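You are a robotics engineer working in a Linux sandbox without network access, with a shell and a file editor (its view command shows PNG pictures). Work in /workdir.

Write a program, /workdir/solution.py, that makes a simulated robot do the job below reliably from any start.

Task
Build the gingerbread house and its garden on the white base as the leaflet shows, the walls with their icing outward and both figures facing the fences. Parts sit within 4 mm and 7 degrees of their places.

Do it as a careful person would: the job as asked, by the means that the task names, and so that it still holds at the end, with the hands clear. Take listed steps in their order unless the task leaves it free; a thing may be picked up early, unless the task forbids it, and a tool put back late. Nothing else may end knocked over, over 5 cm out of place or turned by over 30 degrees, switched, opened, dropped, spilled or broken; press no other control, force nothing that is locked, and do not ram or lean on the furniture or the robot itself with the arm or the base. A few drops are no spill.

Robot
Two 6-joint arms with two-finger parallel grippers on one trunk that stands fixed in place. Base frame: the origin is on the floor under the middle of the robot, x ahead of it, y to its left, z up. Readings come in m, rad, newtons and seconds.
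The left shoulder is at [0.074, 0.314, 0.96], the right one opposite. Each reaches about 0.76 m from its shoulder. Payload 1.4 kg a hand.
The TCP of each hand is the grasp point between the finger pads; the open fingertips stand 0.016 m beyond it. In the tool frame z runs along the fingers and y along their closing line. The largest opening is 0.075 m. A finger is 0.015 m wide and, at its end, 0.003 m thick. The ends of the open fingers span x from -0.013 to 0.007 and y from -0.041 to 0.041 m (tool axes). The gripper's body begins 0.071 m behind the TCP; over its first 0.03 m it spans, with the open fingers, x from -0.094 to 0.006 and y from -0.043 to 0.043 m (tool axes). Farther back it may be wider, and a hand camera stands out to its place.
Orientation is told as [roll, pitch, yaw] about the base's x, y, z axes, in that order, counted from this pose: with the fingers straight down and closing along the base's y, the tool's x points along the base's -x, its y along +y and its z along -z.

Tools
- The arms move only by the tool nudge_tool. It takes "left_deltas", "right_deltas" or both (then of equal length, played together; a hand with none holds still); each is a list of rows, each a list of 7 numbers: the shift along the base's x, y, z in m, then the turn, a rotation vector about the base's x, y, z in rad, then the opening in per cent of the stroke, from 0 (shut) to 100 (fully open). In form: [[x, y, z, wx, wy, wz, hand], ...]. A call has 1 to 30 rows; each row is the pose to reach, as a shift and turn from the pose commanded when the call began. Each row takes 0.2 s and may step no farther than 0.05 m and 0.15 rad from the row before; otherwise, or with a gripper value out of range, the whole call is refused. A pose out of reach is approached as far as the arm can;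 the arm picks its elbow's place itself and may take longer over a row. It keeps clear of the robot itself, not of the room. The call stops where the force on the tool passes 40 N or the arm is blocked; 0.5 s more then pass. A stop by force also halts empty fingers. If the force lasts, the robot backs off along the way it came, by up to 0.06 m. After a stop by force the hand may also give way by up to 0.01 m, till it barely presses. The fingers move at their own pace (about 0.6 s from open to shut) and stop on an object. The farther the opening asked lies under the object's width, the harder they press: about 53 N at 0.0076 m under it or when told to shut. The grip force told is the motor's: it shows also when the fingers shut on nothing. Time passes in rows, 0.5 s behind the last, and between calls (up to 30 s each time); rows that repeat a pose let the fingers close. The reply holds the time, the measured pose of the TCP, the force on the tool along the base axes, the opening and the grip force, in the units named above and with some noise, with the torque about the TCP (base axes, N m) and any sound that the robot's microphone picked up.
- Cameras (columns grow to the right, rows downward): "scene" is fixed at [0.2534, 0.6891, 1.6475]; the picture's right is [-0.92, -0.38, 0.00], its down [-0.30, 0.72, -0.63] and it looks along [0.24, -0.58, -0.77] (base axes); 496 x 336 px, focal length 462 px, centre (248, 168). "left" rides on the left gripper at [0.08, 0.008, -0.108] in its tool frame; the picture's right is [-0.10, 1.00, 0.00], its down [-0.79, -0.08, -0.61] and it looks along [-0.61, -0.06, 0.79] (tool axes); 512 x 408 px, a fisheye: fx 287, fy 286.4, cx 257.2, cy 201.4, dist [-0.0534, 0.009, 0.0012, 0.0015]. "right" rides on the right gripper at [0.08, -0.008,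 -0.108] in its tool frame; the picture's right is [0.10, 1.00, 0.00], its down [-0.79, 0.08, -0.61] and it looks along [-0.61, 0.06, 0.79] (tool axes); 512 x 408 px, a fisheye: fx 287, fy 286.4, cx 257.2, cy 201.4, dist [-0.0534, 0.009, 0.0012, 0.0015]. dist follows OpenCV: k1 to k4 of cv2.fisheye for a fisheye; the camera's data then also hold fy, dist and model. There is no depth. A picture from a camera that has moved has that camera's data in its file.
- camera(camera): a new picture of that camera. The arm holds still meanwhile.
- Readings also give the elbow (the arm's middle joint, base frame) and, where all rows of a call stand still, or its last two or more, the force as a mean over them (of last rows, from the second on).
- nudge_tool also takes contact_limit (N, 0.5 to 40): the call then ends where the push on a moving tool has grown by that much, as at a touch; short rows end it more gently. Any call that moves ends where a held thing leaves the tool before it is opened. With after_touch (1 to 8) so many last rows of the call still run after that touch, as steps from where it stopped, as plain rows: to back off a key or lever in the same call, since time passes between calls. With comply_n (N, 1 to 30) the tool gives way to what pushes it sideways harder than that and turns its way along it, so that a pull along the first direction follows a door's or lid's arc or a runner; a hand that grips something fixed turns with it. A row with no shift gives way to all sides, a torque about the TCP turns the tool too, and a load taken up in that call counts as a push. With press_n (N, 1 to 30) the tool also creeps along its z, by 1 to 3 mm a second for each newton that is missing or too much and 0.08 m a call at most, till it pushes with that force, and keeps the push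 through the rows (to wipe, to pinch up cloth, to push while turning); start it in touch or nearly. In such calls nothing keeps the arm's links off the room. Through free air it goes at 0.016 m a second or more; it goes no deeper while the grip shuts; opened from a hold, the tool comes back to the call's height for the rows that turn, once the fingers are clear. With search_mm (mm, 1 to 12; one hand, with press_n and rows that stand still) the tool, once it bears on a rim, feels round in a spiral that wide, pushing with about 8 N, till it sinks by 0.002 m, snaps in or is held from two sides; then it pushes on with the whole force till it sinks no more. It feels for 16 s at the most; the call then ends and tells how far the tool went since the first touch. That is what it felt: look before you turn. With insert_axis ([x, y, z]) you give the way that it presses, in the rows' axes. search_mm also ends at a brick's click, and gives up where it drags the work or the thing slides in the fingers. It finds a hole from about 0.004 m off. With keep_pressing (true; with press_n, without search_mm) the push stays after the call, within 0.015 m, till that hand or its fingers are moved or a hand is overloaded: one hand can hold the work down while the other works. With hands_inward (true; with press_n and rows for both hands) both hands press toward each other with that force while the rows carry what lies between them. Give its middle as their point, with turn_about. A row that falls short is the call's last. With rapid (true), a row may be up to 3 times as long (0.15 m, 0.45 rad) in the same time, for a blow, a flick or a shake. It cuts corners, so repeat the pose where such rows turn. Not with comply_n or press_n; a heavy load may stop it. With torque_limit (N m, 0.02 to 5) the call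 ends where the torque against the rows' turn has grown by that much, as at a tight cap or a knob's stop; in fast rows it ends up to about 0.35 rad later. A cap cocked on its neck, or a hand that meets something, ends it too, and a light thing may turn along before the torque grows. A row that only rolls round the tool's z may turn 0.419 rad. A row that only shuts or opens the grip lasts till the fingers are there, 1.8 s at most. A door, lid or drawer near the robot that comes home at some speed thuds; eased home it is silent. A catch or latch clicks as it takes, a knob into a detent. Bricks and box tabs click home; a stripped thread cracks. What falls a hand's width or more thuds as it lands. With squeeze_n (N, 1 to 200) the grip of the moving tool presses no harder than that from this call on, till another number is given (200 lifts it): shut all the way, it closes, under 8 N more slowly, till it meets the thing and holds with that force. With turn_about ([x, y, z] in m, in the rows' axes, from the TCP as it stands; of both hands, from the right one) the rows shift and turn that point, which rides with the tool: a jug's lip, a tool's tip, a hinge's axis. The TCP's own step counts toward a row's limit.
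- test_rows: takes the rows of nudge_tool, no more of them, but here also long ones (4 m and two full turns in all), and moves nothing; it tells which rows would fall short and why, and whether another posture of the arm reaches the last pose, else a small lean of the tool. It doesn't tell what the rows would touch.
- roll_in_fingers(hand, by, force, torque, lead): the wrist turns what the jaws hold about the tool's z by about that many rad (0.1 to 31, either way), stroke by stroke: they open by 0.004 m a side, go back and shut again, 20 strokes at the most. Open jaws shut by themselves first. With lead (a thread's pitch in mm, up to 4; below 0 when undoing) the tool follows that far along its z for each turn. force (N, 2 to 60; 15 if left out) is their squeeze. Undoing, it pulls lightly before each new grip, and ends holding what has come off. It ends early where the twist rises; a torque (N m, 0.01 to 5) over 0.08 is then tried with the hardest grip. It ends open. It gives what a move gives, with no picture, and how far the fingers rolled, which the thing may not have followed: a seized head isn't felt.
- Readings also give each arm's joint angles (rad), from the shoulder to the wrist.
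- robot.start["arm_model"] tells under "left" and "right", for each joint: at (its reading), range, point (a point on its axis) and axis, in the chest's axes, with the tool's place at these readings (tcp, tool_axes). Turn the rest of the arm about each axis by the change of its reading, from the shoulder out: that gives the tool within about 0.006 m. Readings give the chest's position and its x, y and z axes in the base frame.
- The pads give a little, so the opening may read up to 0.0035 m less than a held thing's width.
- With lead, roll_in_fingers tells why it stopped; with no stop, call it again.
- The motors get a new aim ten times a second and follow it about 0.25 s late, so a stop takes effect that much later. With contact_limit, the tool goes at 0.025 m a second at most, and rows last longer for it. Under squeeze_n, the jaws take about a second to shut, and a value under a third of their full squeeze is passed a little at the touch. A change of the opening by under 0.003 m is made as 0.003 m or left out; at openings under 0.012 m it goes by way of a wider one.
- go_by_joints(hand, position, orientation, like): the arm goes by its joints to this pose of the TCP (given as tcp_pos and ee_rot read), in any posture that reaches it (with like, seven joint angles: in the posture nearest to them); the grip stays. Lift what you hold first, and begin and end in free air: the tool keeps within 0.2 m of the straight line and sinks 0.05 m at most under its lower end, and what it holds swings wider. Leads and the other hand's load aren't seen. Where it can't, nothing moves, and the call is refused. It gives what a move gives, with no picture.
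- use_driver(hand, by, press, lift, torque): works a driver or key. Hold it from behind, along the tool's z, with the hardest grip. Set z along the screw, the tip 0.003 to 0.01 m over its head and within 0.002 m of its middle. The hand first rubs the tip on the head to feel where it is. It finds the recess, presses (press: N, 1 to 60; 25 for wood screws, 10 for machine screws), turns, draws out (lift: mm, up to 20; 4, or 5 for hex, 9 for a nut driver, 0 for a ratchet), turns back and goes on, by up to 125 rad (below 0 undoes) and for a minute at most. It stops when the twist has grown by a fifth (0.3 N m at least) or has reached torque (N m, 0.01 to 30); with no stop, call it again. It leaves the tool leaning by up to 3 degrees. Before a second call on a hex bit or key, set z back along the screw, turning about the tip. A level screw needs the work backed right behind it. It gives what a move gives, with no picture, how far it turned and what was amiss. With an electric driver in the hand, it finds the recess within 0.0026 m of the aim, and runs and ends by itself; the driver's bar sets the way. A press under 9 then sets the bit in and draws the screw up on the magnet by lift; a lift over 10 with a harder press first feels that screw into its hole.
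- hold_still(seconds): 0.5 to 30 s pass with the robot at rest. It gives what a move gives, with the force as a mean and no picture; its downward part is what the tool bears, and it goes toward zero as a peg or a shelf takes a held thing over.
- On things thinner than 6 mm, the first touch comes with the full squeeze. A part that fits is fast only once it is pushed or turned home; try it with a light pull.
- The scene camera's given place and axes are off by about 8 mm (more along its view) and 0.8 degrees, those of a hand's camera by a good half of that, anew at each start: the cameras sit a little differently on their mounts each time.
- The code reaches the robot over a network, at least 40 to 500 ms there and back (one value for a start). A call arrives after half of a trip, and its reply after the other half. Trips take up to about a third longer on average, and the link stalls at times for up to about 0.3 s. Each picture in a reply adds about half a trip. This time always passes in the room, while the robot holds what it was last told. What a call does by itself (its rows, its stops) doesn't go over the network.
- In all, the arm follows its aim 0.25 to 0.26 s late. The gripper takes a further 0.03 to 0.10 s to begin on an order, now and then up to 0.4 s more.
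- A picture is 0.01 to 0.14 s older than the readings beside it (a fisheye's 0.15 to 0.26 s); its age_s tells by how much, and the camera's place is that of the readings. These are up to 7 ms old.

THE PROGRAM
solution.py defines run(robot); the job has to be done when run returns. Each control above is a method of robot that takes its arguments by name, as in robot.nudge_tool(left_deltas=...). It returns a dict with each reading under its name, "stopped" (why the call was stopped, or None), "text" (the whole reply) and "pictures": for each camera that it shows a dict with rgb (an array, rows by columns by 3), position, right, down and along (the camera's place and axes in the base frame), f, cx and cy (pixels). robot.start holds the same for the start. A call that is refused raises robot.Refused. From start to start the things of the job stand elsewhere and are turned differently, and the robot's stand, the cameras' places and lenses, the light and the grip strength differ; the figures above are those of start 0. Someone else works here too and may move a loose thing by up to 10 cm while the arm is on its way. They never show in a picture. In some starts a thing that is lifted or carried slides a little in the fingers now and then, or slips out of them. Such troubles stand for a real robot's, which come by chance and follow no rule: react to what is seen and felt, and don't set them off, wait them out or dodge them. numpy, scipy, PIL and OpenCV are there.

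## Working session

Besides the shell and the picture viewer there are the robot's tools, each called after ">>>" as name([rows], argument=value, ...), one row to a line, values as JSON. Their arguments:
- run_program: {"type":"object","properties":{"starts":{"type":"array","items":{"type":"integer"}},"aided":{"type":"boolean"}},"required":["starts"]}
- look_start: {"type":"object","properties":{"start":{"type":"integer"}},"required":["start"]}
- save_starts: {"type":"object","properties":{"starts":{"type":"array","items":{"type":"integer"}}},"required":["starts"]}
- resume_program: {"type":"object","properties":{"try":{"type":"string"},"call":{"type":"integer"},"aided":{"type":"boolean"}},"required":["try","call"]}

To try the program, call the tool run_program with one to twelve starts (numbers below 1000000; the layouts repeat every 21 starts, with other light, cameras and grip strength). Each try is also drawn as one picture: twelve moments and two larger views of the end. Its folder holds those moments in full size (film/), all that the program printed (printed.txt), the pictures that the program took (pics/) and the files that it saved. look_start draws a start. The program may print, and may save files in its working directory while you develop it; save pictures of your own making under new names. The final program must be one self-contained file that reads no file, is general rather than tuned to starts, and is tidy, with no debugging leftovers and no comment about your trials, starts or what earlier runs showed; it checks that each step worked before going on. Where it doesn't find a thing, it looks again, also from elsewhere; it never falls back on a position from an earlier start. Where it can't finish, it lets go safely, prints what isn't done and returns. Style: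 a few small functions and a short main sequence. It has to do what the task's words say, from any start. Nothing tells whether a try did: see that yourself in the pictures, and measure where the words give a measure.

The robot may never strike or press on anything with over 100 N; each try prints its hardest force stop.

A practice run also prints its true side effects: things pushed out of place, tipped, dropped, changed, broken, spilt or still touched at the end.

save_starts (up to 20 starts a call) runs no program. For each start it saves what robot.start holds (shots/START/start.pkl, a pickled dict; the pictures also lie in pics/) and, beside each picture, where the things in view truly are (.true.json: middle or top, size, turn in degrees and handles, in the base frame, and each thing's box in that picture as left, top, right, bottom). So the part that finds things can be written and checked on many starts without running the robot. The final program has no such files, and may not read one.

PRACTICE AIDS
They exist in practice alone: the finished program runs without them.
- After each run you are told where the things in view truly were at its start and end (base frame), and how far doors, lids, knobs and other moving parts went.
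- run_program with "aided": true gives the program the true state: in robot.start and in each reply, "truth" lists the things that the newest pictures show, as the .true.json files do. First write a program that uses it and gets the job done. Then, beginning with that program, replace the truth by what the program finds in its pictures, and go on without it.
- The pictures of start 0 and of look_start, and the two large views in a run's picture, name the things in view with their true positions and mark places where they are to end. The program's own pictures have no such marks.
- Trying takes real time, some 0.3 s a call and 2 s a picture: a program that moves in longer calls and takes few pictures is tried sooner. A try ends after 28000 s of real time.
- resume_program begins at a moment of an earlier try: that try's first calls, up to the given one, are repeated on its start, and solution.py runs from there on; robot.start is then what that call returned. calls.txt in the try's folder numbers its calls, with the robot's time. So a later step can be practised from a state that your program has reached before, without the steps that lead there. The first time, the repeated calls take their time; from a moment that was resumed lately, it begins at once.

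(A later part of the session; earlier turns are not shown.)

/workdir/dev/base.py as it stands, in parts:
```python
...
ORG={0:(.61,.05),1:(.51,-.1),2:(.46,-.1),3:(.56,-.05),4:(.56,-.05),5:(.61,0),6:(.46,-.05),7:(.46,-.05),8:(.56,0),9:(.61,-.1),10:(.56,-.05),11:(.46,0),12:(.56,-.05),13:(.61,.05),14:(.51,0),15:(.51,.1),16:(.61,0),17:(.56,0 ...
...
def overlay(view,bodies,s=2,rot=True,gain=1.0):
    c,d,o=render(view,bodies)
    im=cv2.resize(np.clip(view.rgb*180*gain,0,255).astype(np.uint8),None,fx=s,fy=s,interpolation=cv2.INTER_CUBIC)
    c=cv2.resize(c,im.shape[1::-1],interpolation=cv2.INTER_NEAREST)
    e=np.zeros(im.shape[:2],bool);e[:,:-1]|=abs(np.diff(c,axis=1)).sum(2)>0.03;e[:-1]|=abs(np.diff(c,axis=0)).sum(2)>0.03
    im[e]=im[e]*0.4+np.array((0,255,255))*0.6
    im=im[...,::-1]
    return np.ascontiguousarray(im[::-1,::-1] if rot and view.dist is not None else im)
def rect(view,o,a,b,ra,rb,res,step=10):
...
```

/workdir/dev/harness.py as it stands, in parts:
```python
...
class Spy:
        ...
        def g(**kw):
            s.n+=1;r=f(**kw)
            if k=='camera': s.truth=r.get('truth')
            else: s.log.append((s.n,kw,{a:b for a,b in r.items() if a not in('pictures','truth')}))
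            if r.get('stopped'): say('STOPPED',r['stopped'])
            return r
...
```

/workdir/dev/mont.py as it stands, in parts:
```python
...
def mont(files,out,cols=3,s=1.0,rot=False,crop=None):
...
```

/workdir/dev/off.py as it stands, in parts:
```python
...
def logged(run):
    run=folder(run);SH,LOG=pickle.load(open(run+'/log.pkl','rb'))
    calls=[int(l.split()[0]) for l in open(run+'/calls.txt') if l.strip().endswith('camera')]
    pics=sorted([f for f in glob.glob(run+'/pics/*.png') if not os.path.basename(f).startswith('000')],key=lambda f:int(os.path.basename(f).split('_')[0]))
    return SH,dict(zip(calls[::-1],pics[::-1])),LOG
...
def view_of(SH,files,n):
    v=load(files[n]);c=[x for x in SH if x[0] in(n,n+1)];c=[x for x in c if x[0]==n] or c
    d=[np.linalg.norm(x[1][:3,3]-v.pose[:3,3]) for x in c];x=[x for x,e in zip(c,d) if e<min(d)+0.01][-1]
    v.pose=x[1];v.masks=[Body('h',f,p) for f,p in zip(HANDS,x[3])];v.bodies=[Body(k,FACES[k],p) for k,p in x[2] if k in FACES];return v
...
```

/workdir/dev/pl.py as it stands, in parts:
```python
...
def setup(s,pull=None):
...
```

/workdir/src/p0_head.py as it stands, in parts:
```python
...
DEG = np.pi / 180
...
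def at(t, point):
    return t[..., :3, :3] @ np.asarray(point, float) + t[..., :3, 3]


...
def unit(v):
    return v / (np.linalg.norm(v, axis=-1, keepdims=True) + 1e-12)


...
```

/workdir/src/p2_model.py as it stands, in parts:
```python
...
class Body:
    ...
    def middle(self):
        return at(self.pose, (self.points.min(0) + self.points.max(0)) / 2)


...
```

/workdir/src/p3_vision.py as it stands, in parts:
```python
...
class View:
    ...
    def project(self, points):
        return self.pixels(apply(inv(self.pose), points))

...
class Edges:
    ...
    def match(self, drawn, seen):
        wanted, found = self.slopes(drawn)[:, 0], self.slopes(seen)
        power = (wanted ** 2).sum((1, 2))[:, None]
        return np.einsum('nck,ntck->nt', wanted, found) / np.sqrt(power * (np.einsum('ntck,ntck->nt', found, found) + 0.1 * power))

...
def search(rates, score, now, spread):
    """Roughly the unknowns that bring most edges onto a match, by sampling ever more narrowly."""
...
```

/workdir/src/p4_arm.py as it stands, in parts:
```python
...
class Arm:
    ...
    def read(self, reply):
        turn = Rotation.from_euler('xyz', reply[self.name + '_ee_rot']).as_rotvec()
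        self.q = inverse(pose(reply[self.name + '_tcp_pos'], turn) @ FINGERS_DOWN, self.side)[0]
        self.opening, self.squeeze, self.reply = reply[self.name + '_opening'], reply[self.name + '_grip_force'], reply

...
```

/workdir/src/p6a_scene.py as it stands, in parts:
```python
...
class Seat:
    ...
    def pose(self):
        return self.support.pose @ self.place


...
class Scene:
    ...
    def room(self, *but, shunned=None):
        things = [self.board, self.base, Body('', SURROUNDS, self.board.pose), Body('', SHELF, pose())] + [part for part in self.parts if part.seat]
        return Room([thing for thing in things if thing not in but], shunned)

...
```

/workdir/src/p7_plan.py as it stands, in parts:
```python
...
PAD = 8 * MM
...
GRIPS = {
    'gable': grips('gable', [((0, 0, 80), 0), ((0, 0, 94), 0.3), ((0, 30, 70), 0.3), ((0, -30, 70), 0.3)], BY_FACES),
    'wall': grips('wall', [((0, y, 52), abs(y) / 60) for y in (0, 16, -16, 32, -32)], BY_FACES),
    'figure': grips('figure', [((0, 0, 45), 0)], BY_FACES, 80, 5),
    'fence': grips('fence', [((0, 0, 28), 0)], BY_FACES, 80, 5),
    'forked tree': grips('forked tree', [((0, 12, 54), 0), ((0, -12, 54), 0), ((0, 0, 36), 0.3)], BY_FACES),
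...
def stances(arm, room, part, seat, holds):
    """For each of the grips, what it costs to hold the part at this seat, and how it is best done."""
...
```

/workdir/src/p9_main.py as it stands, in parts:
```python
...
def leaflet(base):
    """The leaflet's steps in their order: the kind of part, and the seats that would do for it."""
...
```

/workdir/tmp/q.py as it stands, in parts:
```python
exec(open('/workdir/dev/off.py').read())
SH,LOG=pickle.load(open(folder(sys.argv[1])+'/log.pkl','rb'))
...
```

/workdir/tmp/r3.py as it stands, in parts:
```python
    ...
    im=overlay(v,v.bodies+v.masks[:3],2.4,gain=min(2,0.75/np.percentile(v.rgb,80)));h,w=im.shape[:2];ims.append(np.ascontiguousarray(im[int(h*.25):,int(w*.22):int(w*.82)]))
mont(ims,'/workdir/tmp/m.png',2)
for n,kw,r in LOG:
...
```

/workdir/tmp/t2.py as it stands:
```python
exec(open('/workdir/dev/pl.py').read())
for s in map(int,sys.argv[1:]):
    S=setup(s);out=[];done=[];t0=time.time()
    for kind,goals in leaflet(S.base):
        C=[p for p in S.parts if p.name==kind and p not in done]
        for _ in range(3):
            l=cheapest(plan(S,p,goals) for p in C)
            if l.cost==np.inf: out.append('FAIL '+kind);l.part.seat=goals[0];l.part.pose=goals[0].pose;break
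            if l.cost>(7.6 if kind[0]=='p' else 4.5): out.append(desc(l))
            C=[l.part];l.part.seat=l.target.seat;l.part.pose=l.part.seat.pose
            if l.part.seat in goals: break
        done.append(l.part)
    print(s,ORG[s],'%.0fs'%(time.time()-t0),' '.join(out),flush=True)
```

```bash
cd /workdir; cat > tmp/t3.py <<'E'
exec(open('/workdir/dev/pl.py').read())
for s in (0,5,9,8):
  for pull in (pose(-X*.037),pose(-X*.048),pose((-.046,.015,0)),pose((-.046,-.015,0))):
    S=setup(s,pull[:3,3]);part=S.parts[0];room=S.room(part);goal=leaflet(S.base)[0][1][0];out=[]
    for arm in S.arms:
        c,b=stances(arm,room,part,goal,GRIPS['gable']);ok=np.nonzero(c<100)[0]
        if len(ok):
            k=sorted(ok,key=lambda k:abs(b[k].lean))[0];g=GRIPS['gable'].tools[k]
            out.append('%s lean %d tilt %d at %s c%.1f'%(arm.name[0],round(b[k].lean/DEG),np.degrees(np.arccos(-g[2,2])),(at(g,Z*PAD)*1e3).round(),c[k]))
    print(s,ORG[s],pull[:2,3]*1e3,out)
E
python tmp/t3.py; python tmp/t2.py 0 5 9 13 16 8 3
```

```text
0 (0.61, 0.05) [-37.  -0.] ['l lean 15 tilt 59 at [ 0.  0. 80.] c5.0', 'r lean 15 tilt 70 at [ 0.  0. 94.] c3.9']
0 (0.61, 0.05) [-48.  -0.] ['l lean 12 tilt 59 at [ 0.  0. 94.] c3.4', 'r lean 12 tilt 70 at [ 0. 30. 70.] c2.9']
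0 (0.61, 0.05) [-46.  15.] ['l lean 15 tilt 39 at [ 0.  0. 80.] c3.5', 'r lean 15 tilt 70 at [ 0.  0. 80.] c6.4']
0 (0.61, 0.05) [-46. -15.] ['l lean 15 tilt 39 at [ 0.  0. 80.] c3.9', 'r lean 12 tilt 70 at [ 0.  0. 94.] c2.8']
5 (0.61, 0) [-37.  -0.] ['l lean 15 tilt 70 at [ 0.  0. 94.] c3.8', 'r lean 15 tilt 70 at [ 0.  0. 94.] c3.3']
5 (0.61, 0) [-48.  -0.] ['l lean 15 tilt 50 at [ 0.  0. 80.] c3.7', 'r lean 12 tilt 70 at [ 0.  0. 94.] c2.6']
5 (0.61, 0) [-46.  15.] ['l lean 15 tilt 50 at [ 0.  0. 80.] c3.8', 'r lean 12 tilt 70 at [ 0.  0. 94.] c2.4']
5 (0.61, 0) [-46. -15.] ['l lean 12 tilt 70 at [ 0.  0. 94.] c3.9', 'r lean 12 tilt 70 at [ 0.  0. 94.] c2.7']
9 (0.61, -0.1) [-37.  -0.] ['l lean 21 tilt 70 at [ 0.  0. 80.] c7.4', 'r lean 15 tilt 59 at [ 0.  0. 80.] c3.4']
9 (0.61, -0.1) [-48.  -0.] ['l lean 18 tilt 70 at [ 0.  0. 80.] c9.1', 'r lean 12 tilt 59 at [ 0.  0. 80.] c3.0']
9 (0.61, -0.1) [-46.  15.] ['l lean 21 tilt 39 at [  0. -30.  70.] c7.8', 'r lean 15 tilt 59 at [ 0.  0. 80.] c3.2']
9 (0.61, -0.1) [-46. -15.] ['l lean 21 tilt 70 at [ 0.  0. 80.] c7.1', 'r lean 15 tilt 59 at [ 0.  0. 80.] c3.3']
8 (0.56, 0) [-37.  -0.] ['l lean 3 tilt 59 at [ 0.  0. 80.] c1.4', 'r lean 0 tilt 70 at [ 0.  0. 80.] c2.5']
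8 (0.56, 0) [-48.  -0.] ['l lean 0 tilt 59 at [ 0.  0. 80.] c0.8', 'r lean 0 tilt 70 at [ 0.  0. 80.] c1.7']
8 (0.56, 0) [-46.  15.] ['l lean 0 tilt 59 at [ 0.  0. 80.] c3.1', 'r lean 0 tilt 70 at [ 0.  0. 80.] c1.9']
8 (0.56, 0) [-46. -15.] ['l lean 3 tilt 50 at [  0. -30.  70.] c0.7', 'r lean 0 tilt 70 at [ 0.  0. 80.] c1.7']
0 (0.61, 0.05) 42s gab:l11.4 t20 L-15/18 gab:l10.4 t29 L-21/-6 wal:l5.7 t39  wal:l5.2 t39 L-6/-3 roo:r6.1 t15 >[-76. -48.] chi:l7.7 t43  fig:l6.6 t20 L0/-15
5 (0.61, 0) 53s gab:l14.0 t20 L-18/21 gab:l10.4 t39 L-21/-3 wal:l15.4 t9 >[-68. 112.] wal:l5.9 t39 L-9/-3 roo:r6.3 t15 >[ -52. -112.] chi:r7.0 t15 >[-92.   0.] fig:r5.3 t39 L-9/0
9 (0.61, -0.1) 50s gab:l17.2 t59 L-9/-3>[-14.   0.] gab:r11.0 t9 L-9/21 gab:l10.0 t59 L-21/0 wal:l10.2 t9 >[-90. 245.] wal:r7.2 t39 L12/-3 wal:l10.5 t29 >[-90. 245.] wal:r7.2 t39 L-12/-3 roo:r6.2 t15 >[-76.  96.]
13 (0.61, 0.05) 34s gab:l11.4 t20 L-15/18 gab:l10.4 t29 L-21/-6 wal:l5.7 t39  wal:l5.2 t39 L-6/-3 roo:r6.1 t15 >[-76. -48.] chi:l6.7 t43  fig:l6.6 t20 L0/-15
16 (0.61, 0) 53s gab:l14.0 t20 L-18/21 gab:l10.4 t39 L-21/-3 wal:l15.4 t9 >[-68. 112.] wal:l5.9 t39 L-9/-3 roo:r6.3 t15 >[ -52. -112.] FAIL roof chi:r6.5 t3 >[-76.   0.] fig:r5.3 t39 L-9/0
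8 (0.56, 0) 36s gab:l7.8 t20 L-12/12 gab:l5.7 t29 L-12/0 wal:l5.0 t39  roo:r6.1 t3 >[-68.   0.]
3 (0.56, -0.05) 38s gab:l10.5 t20 L-15/15 gab:l5.6 t39 L-12/0 wal:l10.1 t9 >[-90. 245.] wal:r7.1 t39 L12/-3 wal:l5.5 t29 L-3/-6 roo:r4.6 t48  chi:r5.2 t43 
```

```bash
cd /workdir; cat > tmp/h.py <<'E'
import glob,re,sys,numpy as np
for d in sorted(glob.glob('/workdir/runs/03[2-6]*')):
    try: L=open(d+'/out.txt').read().split('\n')
    except: continue
    cur=None;first=False;prev=None
    for l in L:
        m=re.match(r'\[(\d+)\] ([a-z ]+) \[.*lean (-?\d+)/(-?\d+)',l)
        if m and not m[2].startswith(' '): cur=m[2];lean=m[3];first=True;prev=np.zeros(6)
        if 'left the tool' in l: print(d[-12:],cur,l[:60])
        h=re.search(r'\[(\d+)\]   hold ([\d. ]+) N \[(.*?)\] \[(.*?)\] \| est-true (.*)',l)
        if h:
            v=np.array((h[3]+' '+h[4]).split(),float);dv=v-prev
            if np.linalg.norm(dv[:3])>4.5 or np.linalg.norm(dv[3:])>4.5: print(d[-12:],h[1],cur,'lean',lean,'FIRST' if first else 'later',h[2],dv.round(1),h[5][-12:])
            prev=v;first=False
E
python tmp/h.py | cut -c1-150
```

```text
s/032_start0 69 chimney lean 0 FIRST 0.55 6.4 [  1.9   4.8 -12.3   2.    0.1   0.4] 1.4 tilt 1/2
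/032_start11 gable [81] STOPPED stopped in row 3 (left hand): the held thing le
/032_start11 wall [236] STOPPED stopped in row 3 (left hand): the held thing l
/032_start11 558 roof lean 0 FIRST 0.65 7.8 [ 0.7 -1.8 -6.5 -1.5 -0.6  0.6] 0 tilt 35/37
/032_start11 figure [888] STOPPED stopped in row 11 (left hand): the held thing 
/032_start11 892 figure lean 0 FIRST 0.60 3.8 [ 0.9  4.7 -1.2  5.6 -0.1 -0.4] 0.6 tilt 6/9
/032_start11 stick [1036] STOPPED stopped in row 1 (right hand): the held thing
/032_start11 1042 stick lean 0 FIRST 0.30 0.38 4.3 [-7.8 -1.2  4.8 -0.3  1.3  0.9] 1.4 tilt 1/3
/034_start11 None [55] STOPPED stopped in row 1 (right hand): the held thing l
/034_start11 None [61] STOPPED stopped in row 1 (right hand): the held thing l
/034_start11 None [118] STOPPED stopped in row 1 (left hand): the held thing l
/035_start11 roof [166] STOPPED stopped in row 6 (right hand): the held thing 
036_start210 67 chimney lean 0 later 0.56 14.7 [-0.1 -0.6  0.5 -5.5  0.   0. ] 0.2 tilt 6/2
036_start210 149 gable lean -24 FIRST 0.23 0.72 3.1 [  0.6 -13.5 -15.8  -8.7  -1.2  -0.3] 5 tilt 11/10
036_start210 154 gable lean -24 later 0.65 3.8 [ 1.1 16.   7.   9.1  0.  -0.4] 9 tilt 11/11
036_start210 wall [201] STOPPED stopped in row 15 (left hand): the held thing 
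036_start210 230 wall lean -6 FIRST 0.56 3.5 [-1.1  0.8 -4.7  1.1  0.1 -0.5] 0.8 tilt 0/0
036_start210 365 chimney lean 0 later 0.28 0.34 12.7 [10.5  0.8  0.2  0.5 -3.6  0.2] 1.2 tilt 4/3
036_start210 372 chimney lean 0 later 0.27 0.29 12.8 [-11.   -0.6   2.1   0.5  18.3  -0.1] .0 tilt 18/0
036_start210 382 chimney lean 0 later 0.24 0.30 12.9 [-1.2 -0.1 -6.3  0.  -6.7  0. ] .7 tilt 9/17
036_start210 407 chimney lean 0 later 0.42 0.43 13.4 [ 2.9  0.   1.   0.1 -7.2  0.1] 1.3 tilt 7/9
036_start210 667 stick lean 0 FIRST 0.27 0.44 5.4 [-1.7 -1.8  8.6 -1.1  1.4  0. ] 0.3 tilt 1/1
036_start210 742 fence lean 0 later 0.27 0.41 3.9 [  1.1 -10.2   1.2  -3.3  -1.7  -0.2] 1.0 tilt 3/3
036_start210 752 fence lean 0 later 0.42 0.58 4.3 [-2.2  6.5 -0.5  0.2  2.3  0. ] 1.4 tilt 2/1
036_start211 86 gable lean 0 FIRST 0.52 4.1 [-0.2 -3.4 -3.5 -0.7  0.3 -0.2] 2.2 tilt 1/0
036_start211 97 gable lean 0 later 0.50 4.4 [ 0.2  5.3  0.6  3.3 -0.1  0.1] 2.5 tilt 3/6
036_start211 128 gable lean 0 later 0.54 3.8 [-0.1  6.   0.   3.8  0.2  0. ] 1.0 tilt 5/5
036_start211 wall [190] STOPPED stopped in row 4 (left hand): the held thing l
036_start211 wall [222] STOPPED stopped in row 3 (right hand): the held thing 
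036_start211 227 wall lean 0 FIRST 0.51 4.1 [ 0.8 -1.7 -8.4 -0.1 -0.3 -0.2] 2.2 tilt 2/2
036_start211 wall [256] STOPPED stopped in row 1 (right hand): the held thing 
036_start211 262 wall lean -3 FIRST 0.78 4.2 [-1.   2.3  8.   0.9  0.1  0. ] 1.5 tilt 0/1
036_start211 447 pointed tree lean 0 FIRST 0.76 3.6 [ 0.9 -4.8  2.3 -1.6 -0.3  0. ] 1.9 tilt 2/0
036_start213 344 wall lean -6 later 0.37 0.40 4.0 [-0.5 -3.2  3.9 -2.8  0.2  0. ] 6 tilt 11/13
036_start213 357 wall lean -6 later 0.40 0.45 4.1 [ 0.7 -1.6  4.2 -4.4 -1.   0.6] 2 tilt 14/15
036_start213 368 wall lean -6 later 0.28 0.29 4.2 [ 0.   4.2 -1.8  5.2  0.3 -0.1] 5 tilt 14/16
036_start213 684 stick lean 0 later 0.36 0.46 5.6 [ 0.8  0.2  6.3  0.4 -3.   0.1] 0.3 tilt 2/2
036_start215 73 gable lean -21 FIRST 0.39 0.38 3.5 [ 0.3  4.4 -1.2  2.9 -0.6 -0.7] 0 tilt 28/29
036_start215 77 gable lean -21 later 0.42 0.46 3.4 [-0.1 -3.6 -9.6 -1.3  0.5 -0.3] 9 tilt 30/30
036_start215 109 gable lean -24 FIRST 0.27 0.69 3.6 [ -0.   -5.2 -14.5  -1.8   0.1  -1.1] 5 tilt 11/12
036_start215 wall [172] STOPPED stopped in row 1 (left hand): the held thing l
036_start215 wall [202] STOPPED stopped in row 1 (right hand): the held thing 
036_start215 209 wall lean 0 FIRST 0.36 0.65 4.1 [-0.8 10.5  4.2 10.7 -0.2  0.3] 3 tilt 21/21
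036_start215 wall [212] STOPPED stopped in row 2 (right hand): the held thing 
036_start215 228 wall lean 0 later 0.01 0.27 3.8 [ 0.4  4.6  3.7  0.4  1.2 -0.9] 6 tilt 17/63
036_start215 wall [237] STOPPED stopped in row 5 (right hand): the held thing 
036_start215 241 wall lean 0 later 0.26 0.30 4.4 [-0.1  8.7  4.   4.6 -0.5  1. ] 4 tilt 19/61
036_start215 247 wall lean 0 later 0.12 0.15 4.0 [ 0.7  4.4  3.5  1.7 -0.9 -0.1] 4 tilt 19/57
036_start215 wall [254] STOPPED stopped in row 5 (right hand): the held thing 
036_start217 wall [123] STOPPED stopped in row 1 (left hand): the held thing l
036_start217 wall [156] STOPPED stopped in row 5 (right hand): the held thing 
036_start217 319 pointed tree lean 12 FIRST 0.59 4.2 [ 0.1 -4.9  0.3 -0.8  0.1  0.1] 0.4 tilt 1/0
036_start217 413 stick lean 0 FIRST 0.33 0.49 6.0 [0.  0.4 9.5 0.5 0.1 0.3] 0.4 tilt 1/1
036_start218 134 gable lean -15 FIRST 0.75 4.0 [ 0.1 -4.8  0.2 -2.6 -0.1 -0.4] 0.8 tilt 2/0
036_start218 306 chimney lean 0 later 0.32 0.33 10.9 [-4.6 -0.4 -0.8  0.4  8.4 -0.1] 1.6 tilt 8/1
036_start218 316 chimney lean 0 later 0.29 0.32 10.1 [ 1.7 -1.   0.2 -0.6 -7.6 -0.2] 9 tilt 10/10
036_start218 321 chimney lean 0 later 0.36 0.35 11.1 [-3.5  0.2 -1.3  0.1  6.6  0. ] 1.7 tilt 7/2
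036_start218 326 chimney lean 0 later 0.32 0.35 10.3 [ 1.4  0.8  1.   0.6 -6.1  0.2] 1.0 tilt 8/8
036_start218 382 pointed tree lean 0 FIRST 0.72 3.8 [-0.3 -2.6  3.7 -0.4  0.1  0. ] 1.3 tilt 1/1
036_start218 467 stick lean 0 FIRST 0.33 0.42 5.9 [  7.2   2.6   1.3   3.2 -16.    2.6] .9 tilt 17/0
036_start218 502 stick lean 0 later 0.22 0.27 5.5 [-8.5 -0.9 -1.1  1.   6.2 -2.3] .3 tilt 8/51
036_start218 512 stick lean 0 later 0.16 0.23 5.8 [-7.4 -1.5 -7.8 -0.9  2.8 -0.8] .8 tilt 1/57
036_start219 72 gable lean -9 FIRST 0.66 3.9 [ 0.6 -3.4 -4.7 -0.7 -0.3 -0.3] 1.9 tilt 7/6
036_start219 gable [103] STOPPED stopped in row 10 (right hand): the held thing
036_start219 109 gable lean -9 FIRST 0.32 0.57 3.6 [ -1.8  10.3 -15.4  10.1   0.5   0.2] 5 tilt 23/23
036_start219 173 gable lean -21 FIRST 0.44 0.72 3.4 [  0.4  12.2 -10.3  10.3   0.   -0.4] 9 tilt 11/12
036_start219 355 wall lean 6 FIRST 0.56 3.7 [ 1.7 -2.1  6.7 -0.1 -0.7 -0.1] 2.6 tilt 6/6
036_start219 wall [359] STOPPED stopped in row 6 (right hand): the held thing 
036_start223 77 gable lean -15 FIRST 0.46 4.0 [-1.1 -3.1 -6.6 -2.4  0.5 -1. ] 9 tilt 16/16
036_start223 145 gable lean -21 FIRST 0.27 0.65 3.5 [ -2.1  -1.9 -18.3  -1.4   0.5  -0.4] 3.3 tilt 5/6
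036_start224 106 gable lean -3 FIRST 0.73 4.2 [ 1.3 -0.7  4.8 -0.1 -0.2 -0.8] 0.4 tilt 0/1
036_start224 126 gable lean -3 later 0.71 4.1 [ 1.1 -5.9 -0.1 -4.  -0.6  0.3] 0.6 tilt 4/5
036_start224 wall [182] STOPPED stopped in row 1 (left hand): the held thing l
036_start224 roof [263] STOPPED stopped in row 1 (right hand): the held thing 
036_start224 268 roof lean 0 FIRST 0.93 2.2 [-2.8  4.6 -4.6  0.4 -0.2 -0.6] 6 tilt 37/37
036_start224 326 chimney lean 0 later 0.12 0.31 7.1 [  9.7  -1.1 -16.7  -0.7 -10.4  -0.4] .0 tilt 11/0
036_start224 346 chimney lean 0 later 0.32 0.33 8.5 [ 1.1  0.5  0.2  0.4 -4.9  0.7] 0.4 tilt 6/2
036_start224 356 chimney lean 0 later 0.42 0.36 9.0 [ 2.7  0.   3.5 -0.1 -5.5  0.2] 0.1 tilt 6/1
036_start224 361 chimney lean 0 later 0.15 0.39 11.3 [ 6.6 -2.4  0.7 -4.2 -4.3  1. ] 8 tilt 15/12
036_start224 366 chimney lean 0 later 0.37 0.45 9.7 [ 1.3  0.4  6.5  0.5 -5.4 -0.2] 2.1 tilt 1/0
036_start224 386 chimney lean 0 later 0.26 0.19 9.1 [ 0.   1.   6.2  1.  -4.1 -1. ] 1.2 tilt 1/1
036_start229 gable [89] STOPPED stopped in row 12 (left hand): the held thing l
036_start229 94 gable lean 0 later 0.02 0.20 1.4 [-3.  13.5 -2.1  0.8  0.1  2.9] 0.3 tilt 3/6
```

```bash
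cd /workdir; cat > dev/pair.py <<'E'
# usage: pair.py run size scale n... ; crops round the held/last fitted part in each logged view (raw | overlay)
exec(open('/workdir/dev/off.py').read())
SH,files,LOG=logged(sys.argv[1]);name=sys.argv[2];half=int(sys.argv[3]);s=float(sys.argv[4]);ims=[]
for n in map(int,sys.argv[5:]):
    v=view_of(SH,files,n);ps=[b for b in v.bodies if b.name==name];c=min(ps,key=lambda b:np.linalg.norm(b.middle-v.masks[0].pose[:3,3])) if len(ps)>1 else ps[0]
    u=v.project(c.middle[None])[0];g=min(2.2,0.8/np.percentile(v.rgb,80))
    for B in ([],v.bodies+v.masks):
        im=cv2.getRectSubPix(overlay(v,B,s,rot=False,gain=g),(int(2*half*s),)*2,tuple(map(float,(u+.5)*s)))[::-1,::-1].copy();cv2.putText(im,str(n),(5,18),0,0.6,(0,255,255),2);ims.append(im)
mont(ims,'/workdir/tmp/m.png',4)
E
python dev/pair.py 036_218 chimney 60 2.8 301 302 305 306 330 331
```

```text
(no output)
```

View /workdir/tmp/m.png

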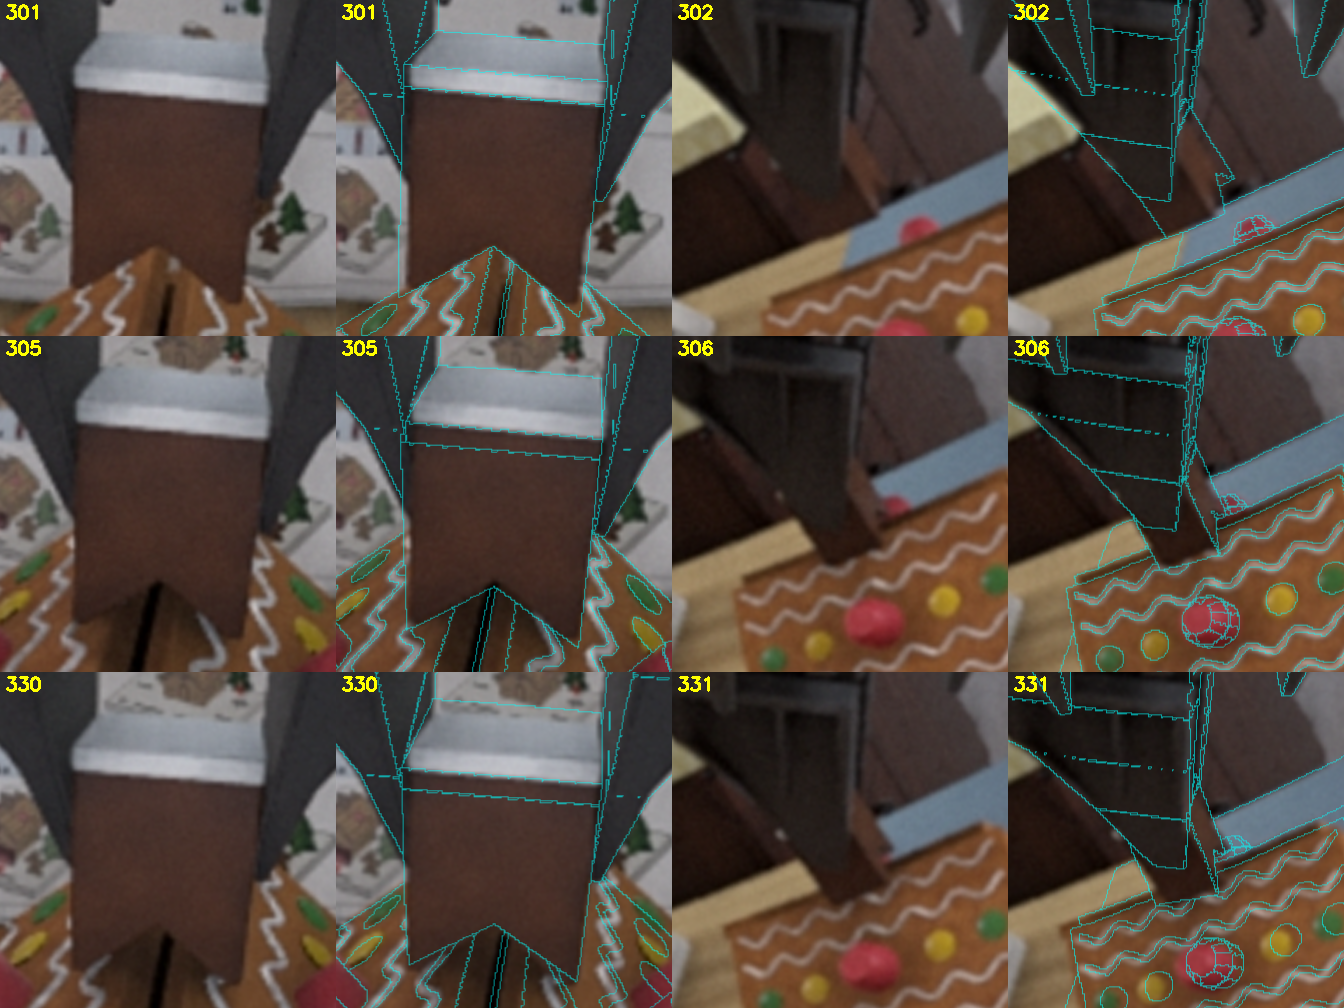

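```bash
cd /workdir; python dev/pair.py 036_218 stick 75 2.2 459 466 467 ; cp tmp/m.png tmp/a.png;  python dev/pair.py 036_217 stick 75 2.2 412 413 417; python -c "
import cv2,numpy as np
a=cv2.imread('/workdir/tmp/a.png');b=cv2.imread('/workdir/tmp/m.png');h=a.shape[0]//2;w=a.shape[1]//2
cv2.imwrite('/workdir/tmp/m.png',np.vstack([a[:h],np.hstack([a[h:,:w],b[h:,:w]]),b[:h]]))"
```

```text
(no output)
```

View /workdir/tmp/m.png

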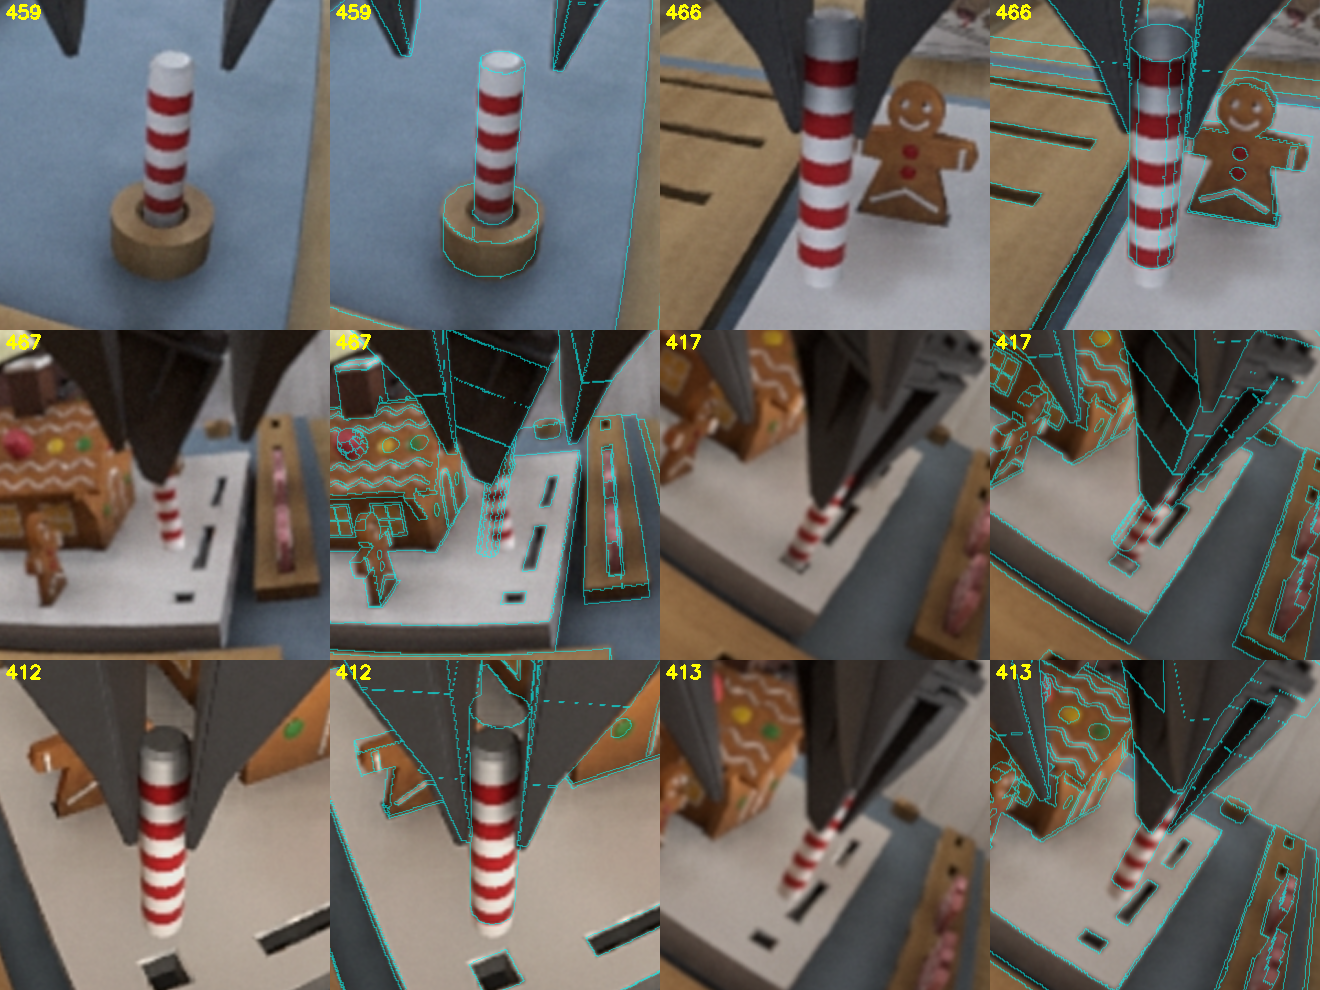

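```bash
cd /workdir; cat > tmp/r1.py <<'E'
exec(open('/workdir/dev/off.py').read())
ims=[]
for run,n in (('036_218',459),('036_217',403),('036_210',659)):
    SH,files,LOG=logged(run);v=view_of(SH,files,n);b=[b for b in v.bodies if b.name=='stick'][0]
    o=b.pose[:3,3];d=unit((v.pose[:3,3]-o)*(1,1,0));a=np.cross(Z,d)
    ims.append(rect(v,o+d*.006,a,-Z,(-15,15),(-78,0),0.13,step=6))
mont(ims,'/workdir/tmp/a.png',3)
E
python tmp/r1.py; python dev/pair.py 036_217 fence 75 2.2 467 468 482 483 486 488; python -c "
import cv2,numpy as np
a=cv2.imread('/workdir/tmp/a.png');b=cv2.imread('/workdir/tmp/m.png');cv2.imwrite('/workdir/tmp/b.png',b)"
```

```text
(no output)
```

View /workdir/tmp/a.png

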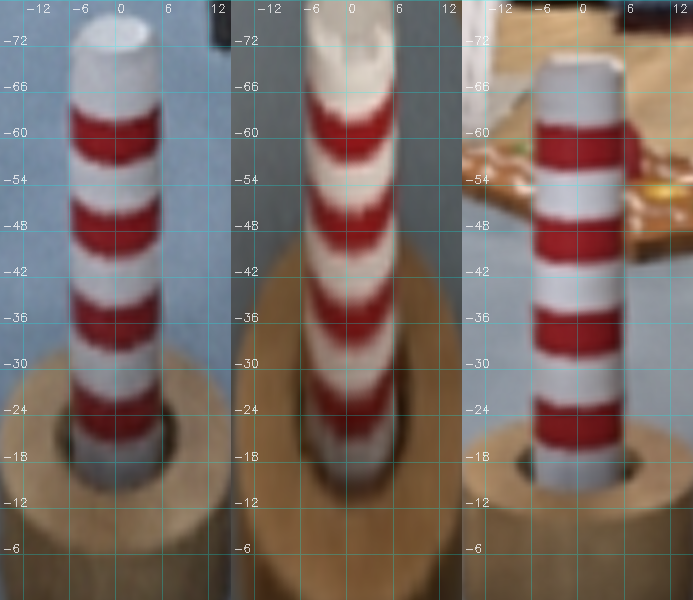

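View /workdir/tmp/b.png

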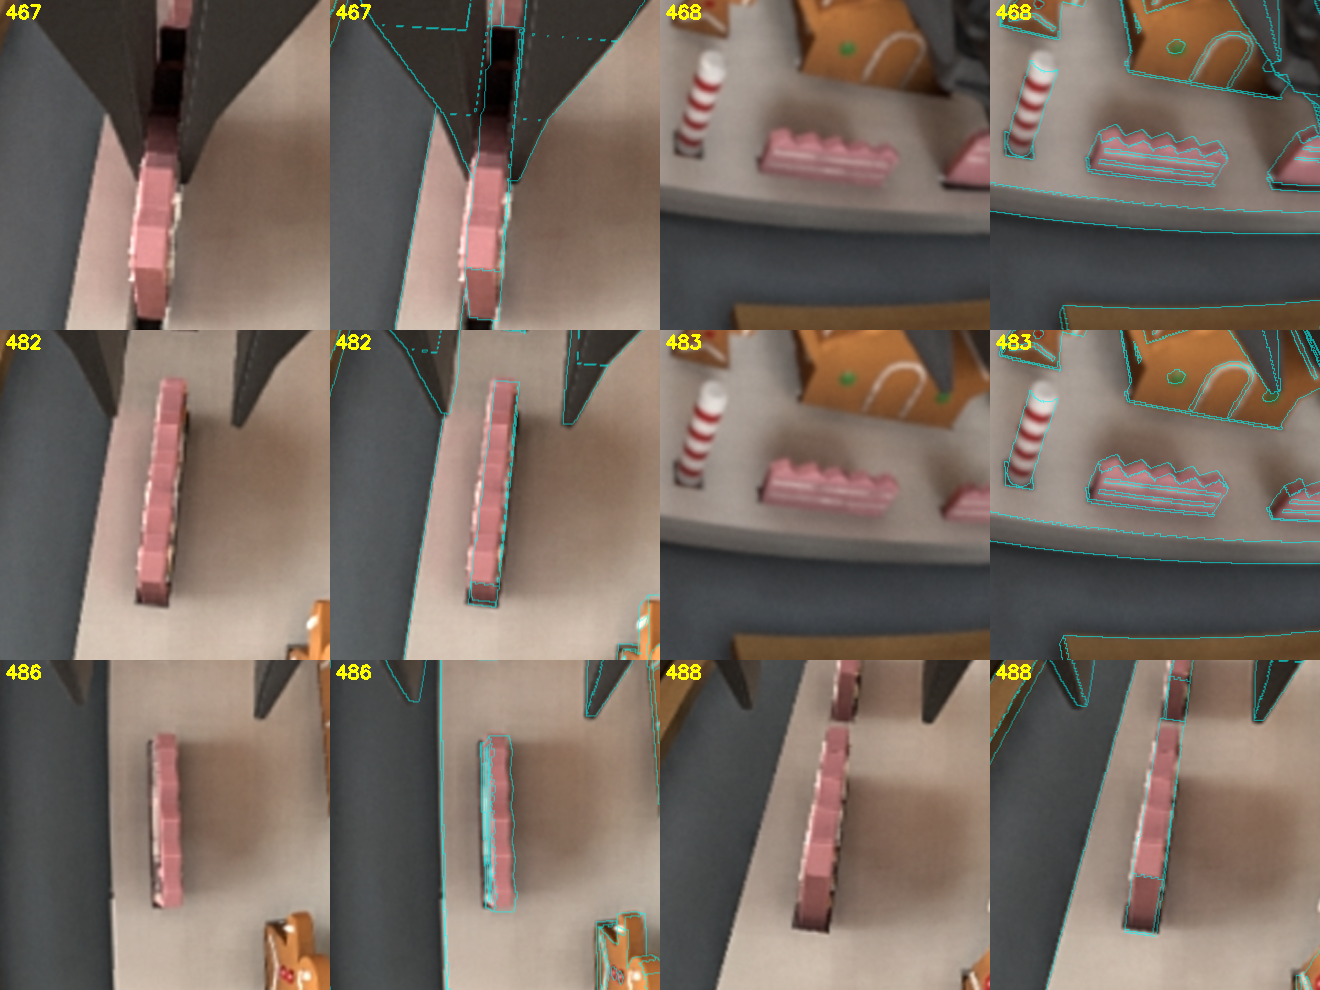

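```bash
cd /workdir; f(){ grep -v "look \[" runs/036_start$1/out.txt | awk -F'[][]' -v a=$2 -v b=$3 '$2>=a && $2<=b' | cut -c1-160; }; f 215 160 232; echo; f 213 318 350
```

```text
[163]   placed 0.70 off 0.18 [ 0.   0.3 -1.7] [0.3 0.7 0. ] | est-true [-1.3 -9.1 -1.7] yaw -0.8 tilt 1/0
[163] CHECKPOINT put real 587 cpu 55 clock 381
[163] wall [ 0.  0. 52.] l c19.1 tilt 20 camdn lean 0/0 open 27/27 to [-140.    8.]
[168]   rest 0.37 [-0.5 -0.6 -0.1] [ 0.1 -0.6 -0.1] | est-true [ 1.8 -7.7 -0.1] yaw -1.0 tilt 1/0
[170]   cage [1.8 0.1 2.1] [-0.3  0.3  0.1] 
[171]   cage [-0.4 -0.   0.2] [0.  0.  0.1] 
[172] STOPPED stopped in row 1 (left hand): the held thing left the tool; the commanded pose is now the measured one
[173]   pinch 27.0 > 6.8 mm 3.8 N 1.9 s  
[174]   lifted 6.8 mm 4.2 N  
[179]   hold 0.51 3.4 N [-0.8 -0.1 -0.4] [-0.1  0.1 -0.6] | est-true [-0.7 -6.7 -0. ] yaw -1.2 tilt 1/1
[183]   hold 0.43 0.36 3.8 N [-0.6  0.1  0.1] [ 0.2  0.1 -0.6] | est-true [-1.5 -6.5  0.1] yaw -1.2 tilt 1/1
[183]   hover [-0.  -0.4  7.1] [ 0.7 -0.3 -0.3] 
[186]   hold 0.29 0.25 4.3 N [-0.6 -0.4  0.9] [ 0.3  0.1 -0.8] | est-true [-0.8 -6.6  0.9] yaw -0.9 tilt 0/0
[186]   hover [ 1.2 -0.6  5.9] [ 0.1 -0.2 -0. ] 
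[187]   home [ 1.5 -1.   0.9] [-0.1 -0.1 -0. ] 
[191]   placed 0.53 off 0.65 [ 2.7 -0.9 -1.1] [-0.1 -0.5  0. ] | est-true [-2.1 -6.4 -1.1] yaw -0.8 tilt 0/0
[191] CHECKPOINT put real 700 cpu 70 clock 451
[191] wall [  0. -16.  52.] r c8.1 tilt 39 camdn lean 0/-18 open 27/28 to [ 35. -44.]
[196]   rest 0.43 [ 2.3 -1.4 -1. ] [-0.  -0.3  0.4] | est-true [-1.8 -5.9 -1. ] yaw -0.5 tilt 0/0
[198]   cage [-4.6 -1.7  0.2] [-0.1 -1.  -0.4] 
[199]   cage [-1.6  1.  -0.8] [-0.2 -0.6 -0.1] 
[200]   cage [-1.8 -2.2 -1. ] [ 0.4 -0.2  0. ] 
[201]   cage [-1.  -0.3  0.9] [ 0.1  0.  -0.3] 
[202] STOPPED stopped in row 1 (right hand): the held thing left the tool; the commanded pose is now the measured one
[203]   pinch 27.0 > 6.8 mm 4.0 N 1.9 s  
[204]   lifted 6.8 mm 4.3 N  
[209]   hold 0.36 0.65 4.1 N [-0.8 10.5  4.2] [10.7 -0.2  0.3] | est-true [-0.6 -9.5 -1.7] yaw -4.3 tilt 21/21
[212] STOPPED stopped in row 2 (right hand): the held thing left the tool; the commanded pose is now the measured one
[216]   hold 0.31 0.12 4.2 N [-0.5 11.9  4.6] [11.5 -0.2  0.2] | est-true [  5.   -2.4 -19.7] yaw -20.8 tilt 18/54
[216]   hover [ 1.5  7.8 17.9] [1.7 0.2 0.6] 
[222]   hold 0.25 0.23 4.1 N [-0.6 12.7  5.8] [12.3 -0.2  0.2] | est-true [  4.7  -1.5 -22.1] yaw -27.4 tilt 18/61
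[222]   hover [ 3.4  7.3 18.5] [1.8 0.2 1. ] 
[228]   hold 0.01 0.27 3.8 N [-0.2 17.3  9.5] [12.7  1.  -0.7] | est-true [ -0.3  -0.8 -20.8] yaw -29.6 tilt 17/63
[228]   hover [ 0.3 13.3 15.6] [ 2.2  1.6 -0.1] 

[319]   hold 0.46 4.0 N [-3.3  0.6  3.6] [4.5 1.5 0.1] | est-true [5.8 5.4 0.4] yaw 0.7 tilt 12/13
[319]   down [ 1.4  2.  14.2] [ 1.4 -0.1 -0. ] 
[325]   hold 0.42 0.40 4.3 N [-3.2  0.3  3.4] [4.3 1.5 0.1] | est-true [6.9 4.5 1.1] yaw 0.7 tilt 12/13
[325]   hover [ 1.4  0.5 17.9] [ 0.3  0.  -0.2] 
[328]   hold 0.41 0.36 3.8 N [-3.2 -0.3  4.5] [5.1 1.5 0.1] | est-true [ 6.6  4.5 -1.6] yaw 0.6 tilt 12/13
[328]   down [ 2.2  1.9 12.3] [ 1.7 -0.3 -0. ] 
[331]   hold 0.48 3.6 N [-3.3 -0.   5.1] [5.1 1.5 0.2] | est-true [ 5.5  4.8 -1. ] yaw 0.6 tilt 12/14
[331]   down [ 2.   1.  12.8] [ 0.3 -0.4 -0.3] 
[335]   hold 0.36 0.35 3.5 N [-3.3 -0.1  6. ] [5.1 1.5 0.1] | est-true [ 6.2  5.2 -0.8] yaw 0.4 tilt 12/14
[335]   down [ 1.6  1.9 13. ] [ 0.7 -0.3 -0.4] 
[341]   hold 0.28 0.36 4.2 N [-3.8  1.6  4.2] [ 7.3  2.4 -0. ] | est-true [ 7.   5.3 -2.3] yaw 0.7 tilt 11/13
[341]   hover [ 1.2  2.7 19.4] [2.6 0.8 0.3] 
[344]   hold 0.37 0.40 4.0 N [-4.3 -1.6  8.1] [4.5 2.6 0. ] | est-true [5.2 5.8 0.6] yaw 0.6 tilt 11/13
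[344]   down [ 0.4  0.7 14.3] [ 0.3  0.9 -0.2] 
[347]   hold 0.40 0.36 3.7 N [-4.5 -0.4  9.5] [6.  2.6 0.1] | est-true [ 8.2  5.1 -2.2] yaw 0.8 tilt 12/15
[347]   down [ 0.6  2.6 11.6] [ 2.  -0.3  0.3] 
```

```bash
cd /workdir; cat > tmp/h2.py <<'E'
import glob,re,sys,numpy as np,collections
R=collections.defaultdict(list)
for d in sorted(glob.glob('/workdir/runs/03[56]*')):
    L=open(d+'/out.txt').read().split('\n');cur=None
    for l in L:
        m=re.match(r'\[(\d+)\] ([a-z][a-z ]+) \[.*tilt *(\d+).*lean (-?\d+)/(-?\d+)',l)
        if m: cur=(m[2],d[-3:],int(m[1]),int(m[5]),int(m[3]))
        h=re.search(r'hold ([\d. ]+) N .* est-true \[(.*?)\]',l)
        if h: R[cur].append((float(h[2].split()[2]),max(map(float,h[1].split()[:-1]))))
K=collections.defaultdict(list)
for k,v in R.items():
    v=np.array(v);K[k[0]].append('%s/%d L%d %.1f±%.1f(%.2f)'%(k[1],k[2],k[3],np.median(v[:,0]),v[:,0].std(),np.median(v[:,1])))
for k in ('gable','wall','fence','figure'): print(k,'; '.join(K[k]))
E
python tmp/h2.py
```

```text
gable t11/39 L0 -2.0±0.5(0.54); t11/70 L0 -0.8±0.3(0.71); 210/102 L21 -1.9±0.5(0.69); 210/133 L-6 -1.0±0.3(0.72); 211/71 L0 -2.0±0.5(0.50); 211/105 L3 -2.1±0.4(0.53); 211/153 L0 -1.5±0.4(0.70); 213/89 L6 -1.8±0.3(0.71); 213/124 L0 -0.6±0.8(0.67); 213/154 L0 -0.8±0.3(0.70); 215/57 L30 -2.1±4.1(0.60); 215/92 L-12 -0.3±0.3(0.72); 215/130 L0 -0.9±0.2(0.58); 217/44 L9 -3.0±0.6(0.58); 217/84 L0 -1.1±0.4(0.78); 218/58 L6 -1.8±0.5(0.58); 218/90 L0 -2.5±0.7(0.43); 218/118 L0 -1.1±0.2(0.75); 219/58 L-6 -0.8±0.5(0.67); 219/89 L21 -1.2±0.5(0.61); 219/155 L-3 -1.1±0.3(0.73); 219/276 L-3 -1.2±0.4(0.71); 223/59 L18 -3.8±0.6(0.42); 223/129 L-6 -2.4±0.5(0.72); 224/47 L6 -2.1±0.2(0.58); 224/90 L0 -1.4±0.3(0.73); 229/44 L0 -1.6±1.1(0.42)
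wall t11/98 L0 -0.1±0.6(0.72); t11/126 L0 -0.4±0.4(0.45); 210/170 L-3 0.0±1.1(0.81); 210/212 L0 0.9±1.1(0.48); 211/180 L0 0.0±0.4(0.65); 211/209 L0 0.2±0.1(0.60); 211/247 L0 -0.5±0.3(0.78); 213/190 L0 0.9±0.4(0.64); 213/223 L0 0.2±0.0(0.59); 213/255 L-12 -0.6±1.2(0.44); 213/406 L-15 0.0±0.9(0.38); 215/163 L0 0.1±0.4(0.43); 215/191 L-18 -18.7±5.8(0.27); 217/115 L3 -0.5±0.4(0.81); 217/144 L0 0.1±0.3(0.64); 218/155 L0 0.2±0.2(0.81); 218/187 L-6 0.3±0.3(0.49); 219/307 L0 -1.1±0.8(0.60); 219/336 L-6 0.2±0.6(0.64); 224/137 L0 -0.3±0.1(0.80); 224/171 L0 0.7±0.9(0.52)
fence 210/684 L0 -1.6±0.5(0.52); 210/713 L0 -1.9±0.6(0.55); 211/580 L0 -0.5±0.4(0.49); 211/612 L0 -0.9±0.6(0.40); 213/692 L0 -0.2±0.1(0.55); 213/718 L0 -0.8±0.3(0.48); 217/425 L0 -1.1±0.2(0.48); 217/451 L0 -1.0±1.1(0.35); 218/531 L0 -0.2±0.1(0.50); 218/559 L0 -0.6±0.2(0.42)
figure 210/584 L-15 0.3±0.2(0.62); 210/616 L0 0.7±0.3(0.63); 211/465 L0 1.2±0.2(0.67); 211/513 L0 0.7±0.3(0.75); 213/604 L0 1.4±0.4(0.69); 213/632 L0 0.8±0.5(0.64); 217/340 L0 0.6±0.3(0.65); 217/370 L0 0.8±0.2(0.65); 218/403 L0 0.9±0.6(0.73); 218/429 L0 0.1±0.4(0.65)
```

```bash
cd /workdir; cat dev/face.py; cat dev/edgeres.py | head -30; python dev/pair.py 036_223 gable 90 1.85 84 85 100 101
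```

```text
# usage: face.py run:n:index[:x,y,z,yaw] ... ; rectifies the visible face of a part (at a nominal pose on the base if given) with the model drawn
sys_argv=__import__('sys').argv[1:];__import__('sys').argv=['x'];exec(open('/workdir/dev/refit.py').read());ims=[]
for a in sys_argv:
    run,n,i,*w=a.split(':');SH,files=logged(run);V,B=state(SH,files,int(n));v=V[-1];p=B[2+int(i)]
    if w: p.pose=B[1].pose@spot(*map(float,w[0].split(',')))
    P=p.pose;name=p.name;s=np.sign((inv(P)@v.pose)[0,3]);v.rgb*=min(2.5,0.8/np.percentile(v.rgb,80))
    W=abs(OUTLINES[name][:,0]).max()+6;H=OUTLINES[name][:,1].max()+8;res=0.25
    im=rect(v,at(P,X*s*3.5*MM),P[:3,1],-P[:3,2],(-W,W),(-H,4),res);ov=im.copy()
    for f in p.faces:
        if f.normal[0]*s>0.9: c=f.corners[0];cv2.polylines(ov,[np.round(np.c_[c[:,1]+W,H-c[:,2]]/res).astype(np.int32)],True,(0,255,0),1)
    im=cv2.addWeighted(im,0.5,ov,0.5,0)
    cv2.putText(im,'%s %s'%(n,'icing' if s<0 else 'back'),(30,30),0,0.5,(0,255,255),1);ims.append(im)
H=max(i.shape[0] for i in ims);cv2.imwrite('/workdir/tmp/m.png',np.hstack([np.pad(i,((0,H-i.shape[0]),(0,4),(0,0))) for i in ims]))
def residuals(views_bodies_masks,reach=5):
    R={}
    for v,B,H in views_bodies_masks:
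        e=Edges(v,B,H,reach);sh=(np.arange(e.score.shape[1])-e.score.shape[1]//2)*0.5
        k=np.clip((e.score-0.004*sh**2).argmax(1),1,len(sh)-2);r=np.arange(len(k));a,p,c=(e.score[r,k+d] for d in(-1,0,1))
        f=sh[k]+0.5*np.clip((c-a)/np.maximum(4*p-2*a-2*c,1e-6),-1,1)
        for i,b in enumerate(B):
            m=(e.owner==i)&(p>0.7)
            R.setdefault(b.name,[b,[]])[1].append(np.c_[apply(inv(b.pose),e.points[m])*1e3,e.slope[m]@b.pose[:3,:3]*1e-3,f[m]])
    return {k:(b,np.vstack(v)) for k,(b,v) in R.items()}
def report(R,names,minlen=12,minn=25,thr=0.25):
    for n in names:
        b,D=R[n];seen=set()
        for f in b.faces:
            for L in f.corners:
                for a,c in zip(L,np.roll(L,-1,0)):
                    key=tuple(np.round(a+c,1));l=np.linalg.norm(c-a)
                    if key in seen or l<minlen: continue
                    seen.add(key);t=(c-a)/l;d=D[:,:3]-a;s=d@t;m=(s>1.5)&(s<l-1.5)&(np.linalg.norm(d-s[:,None]*t,axis=1)<0.8)
                    if m.sum()<minn: continue
                    J=D[m,3:6];J=J-np.outer(J@t,t);y=D[m,6];w=np.ones(len(y))
                    for _ in range(8):
                        x=np.linalg.solve(J.T*w@J+np.eye(3)*2,J.T*w@y);w=1/(1+((y-J@x)/0.6)**2)
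                    if np.linalg.norm(x)>thr: print(n,a,c,m.sum(),'off',x,'res %.2f'%np.median(abs(y-J@x)))
```

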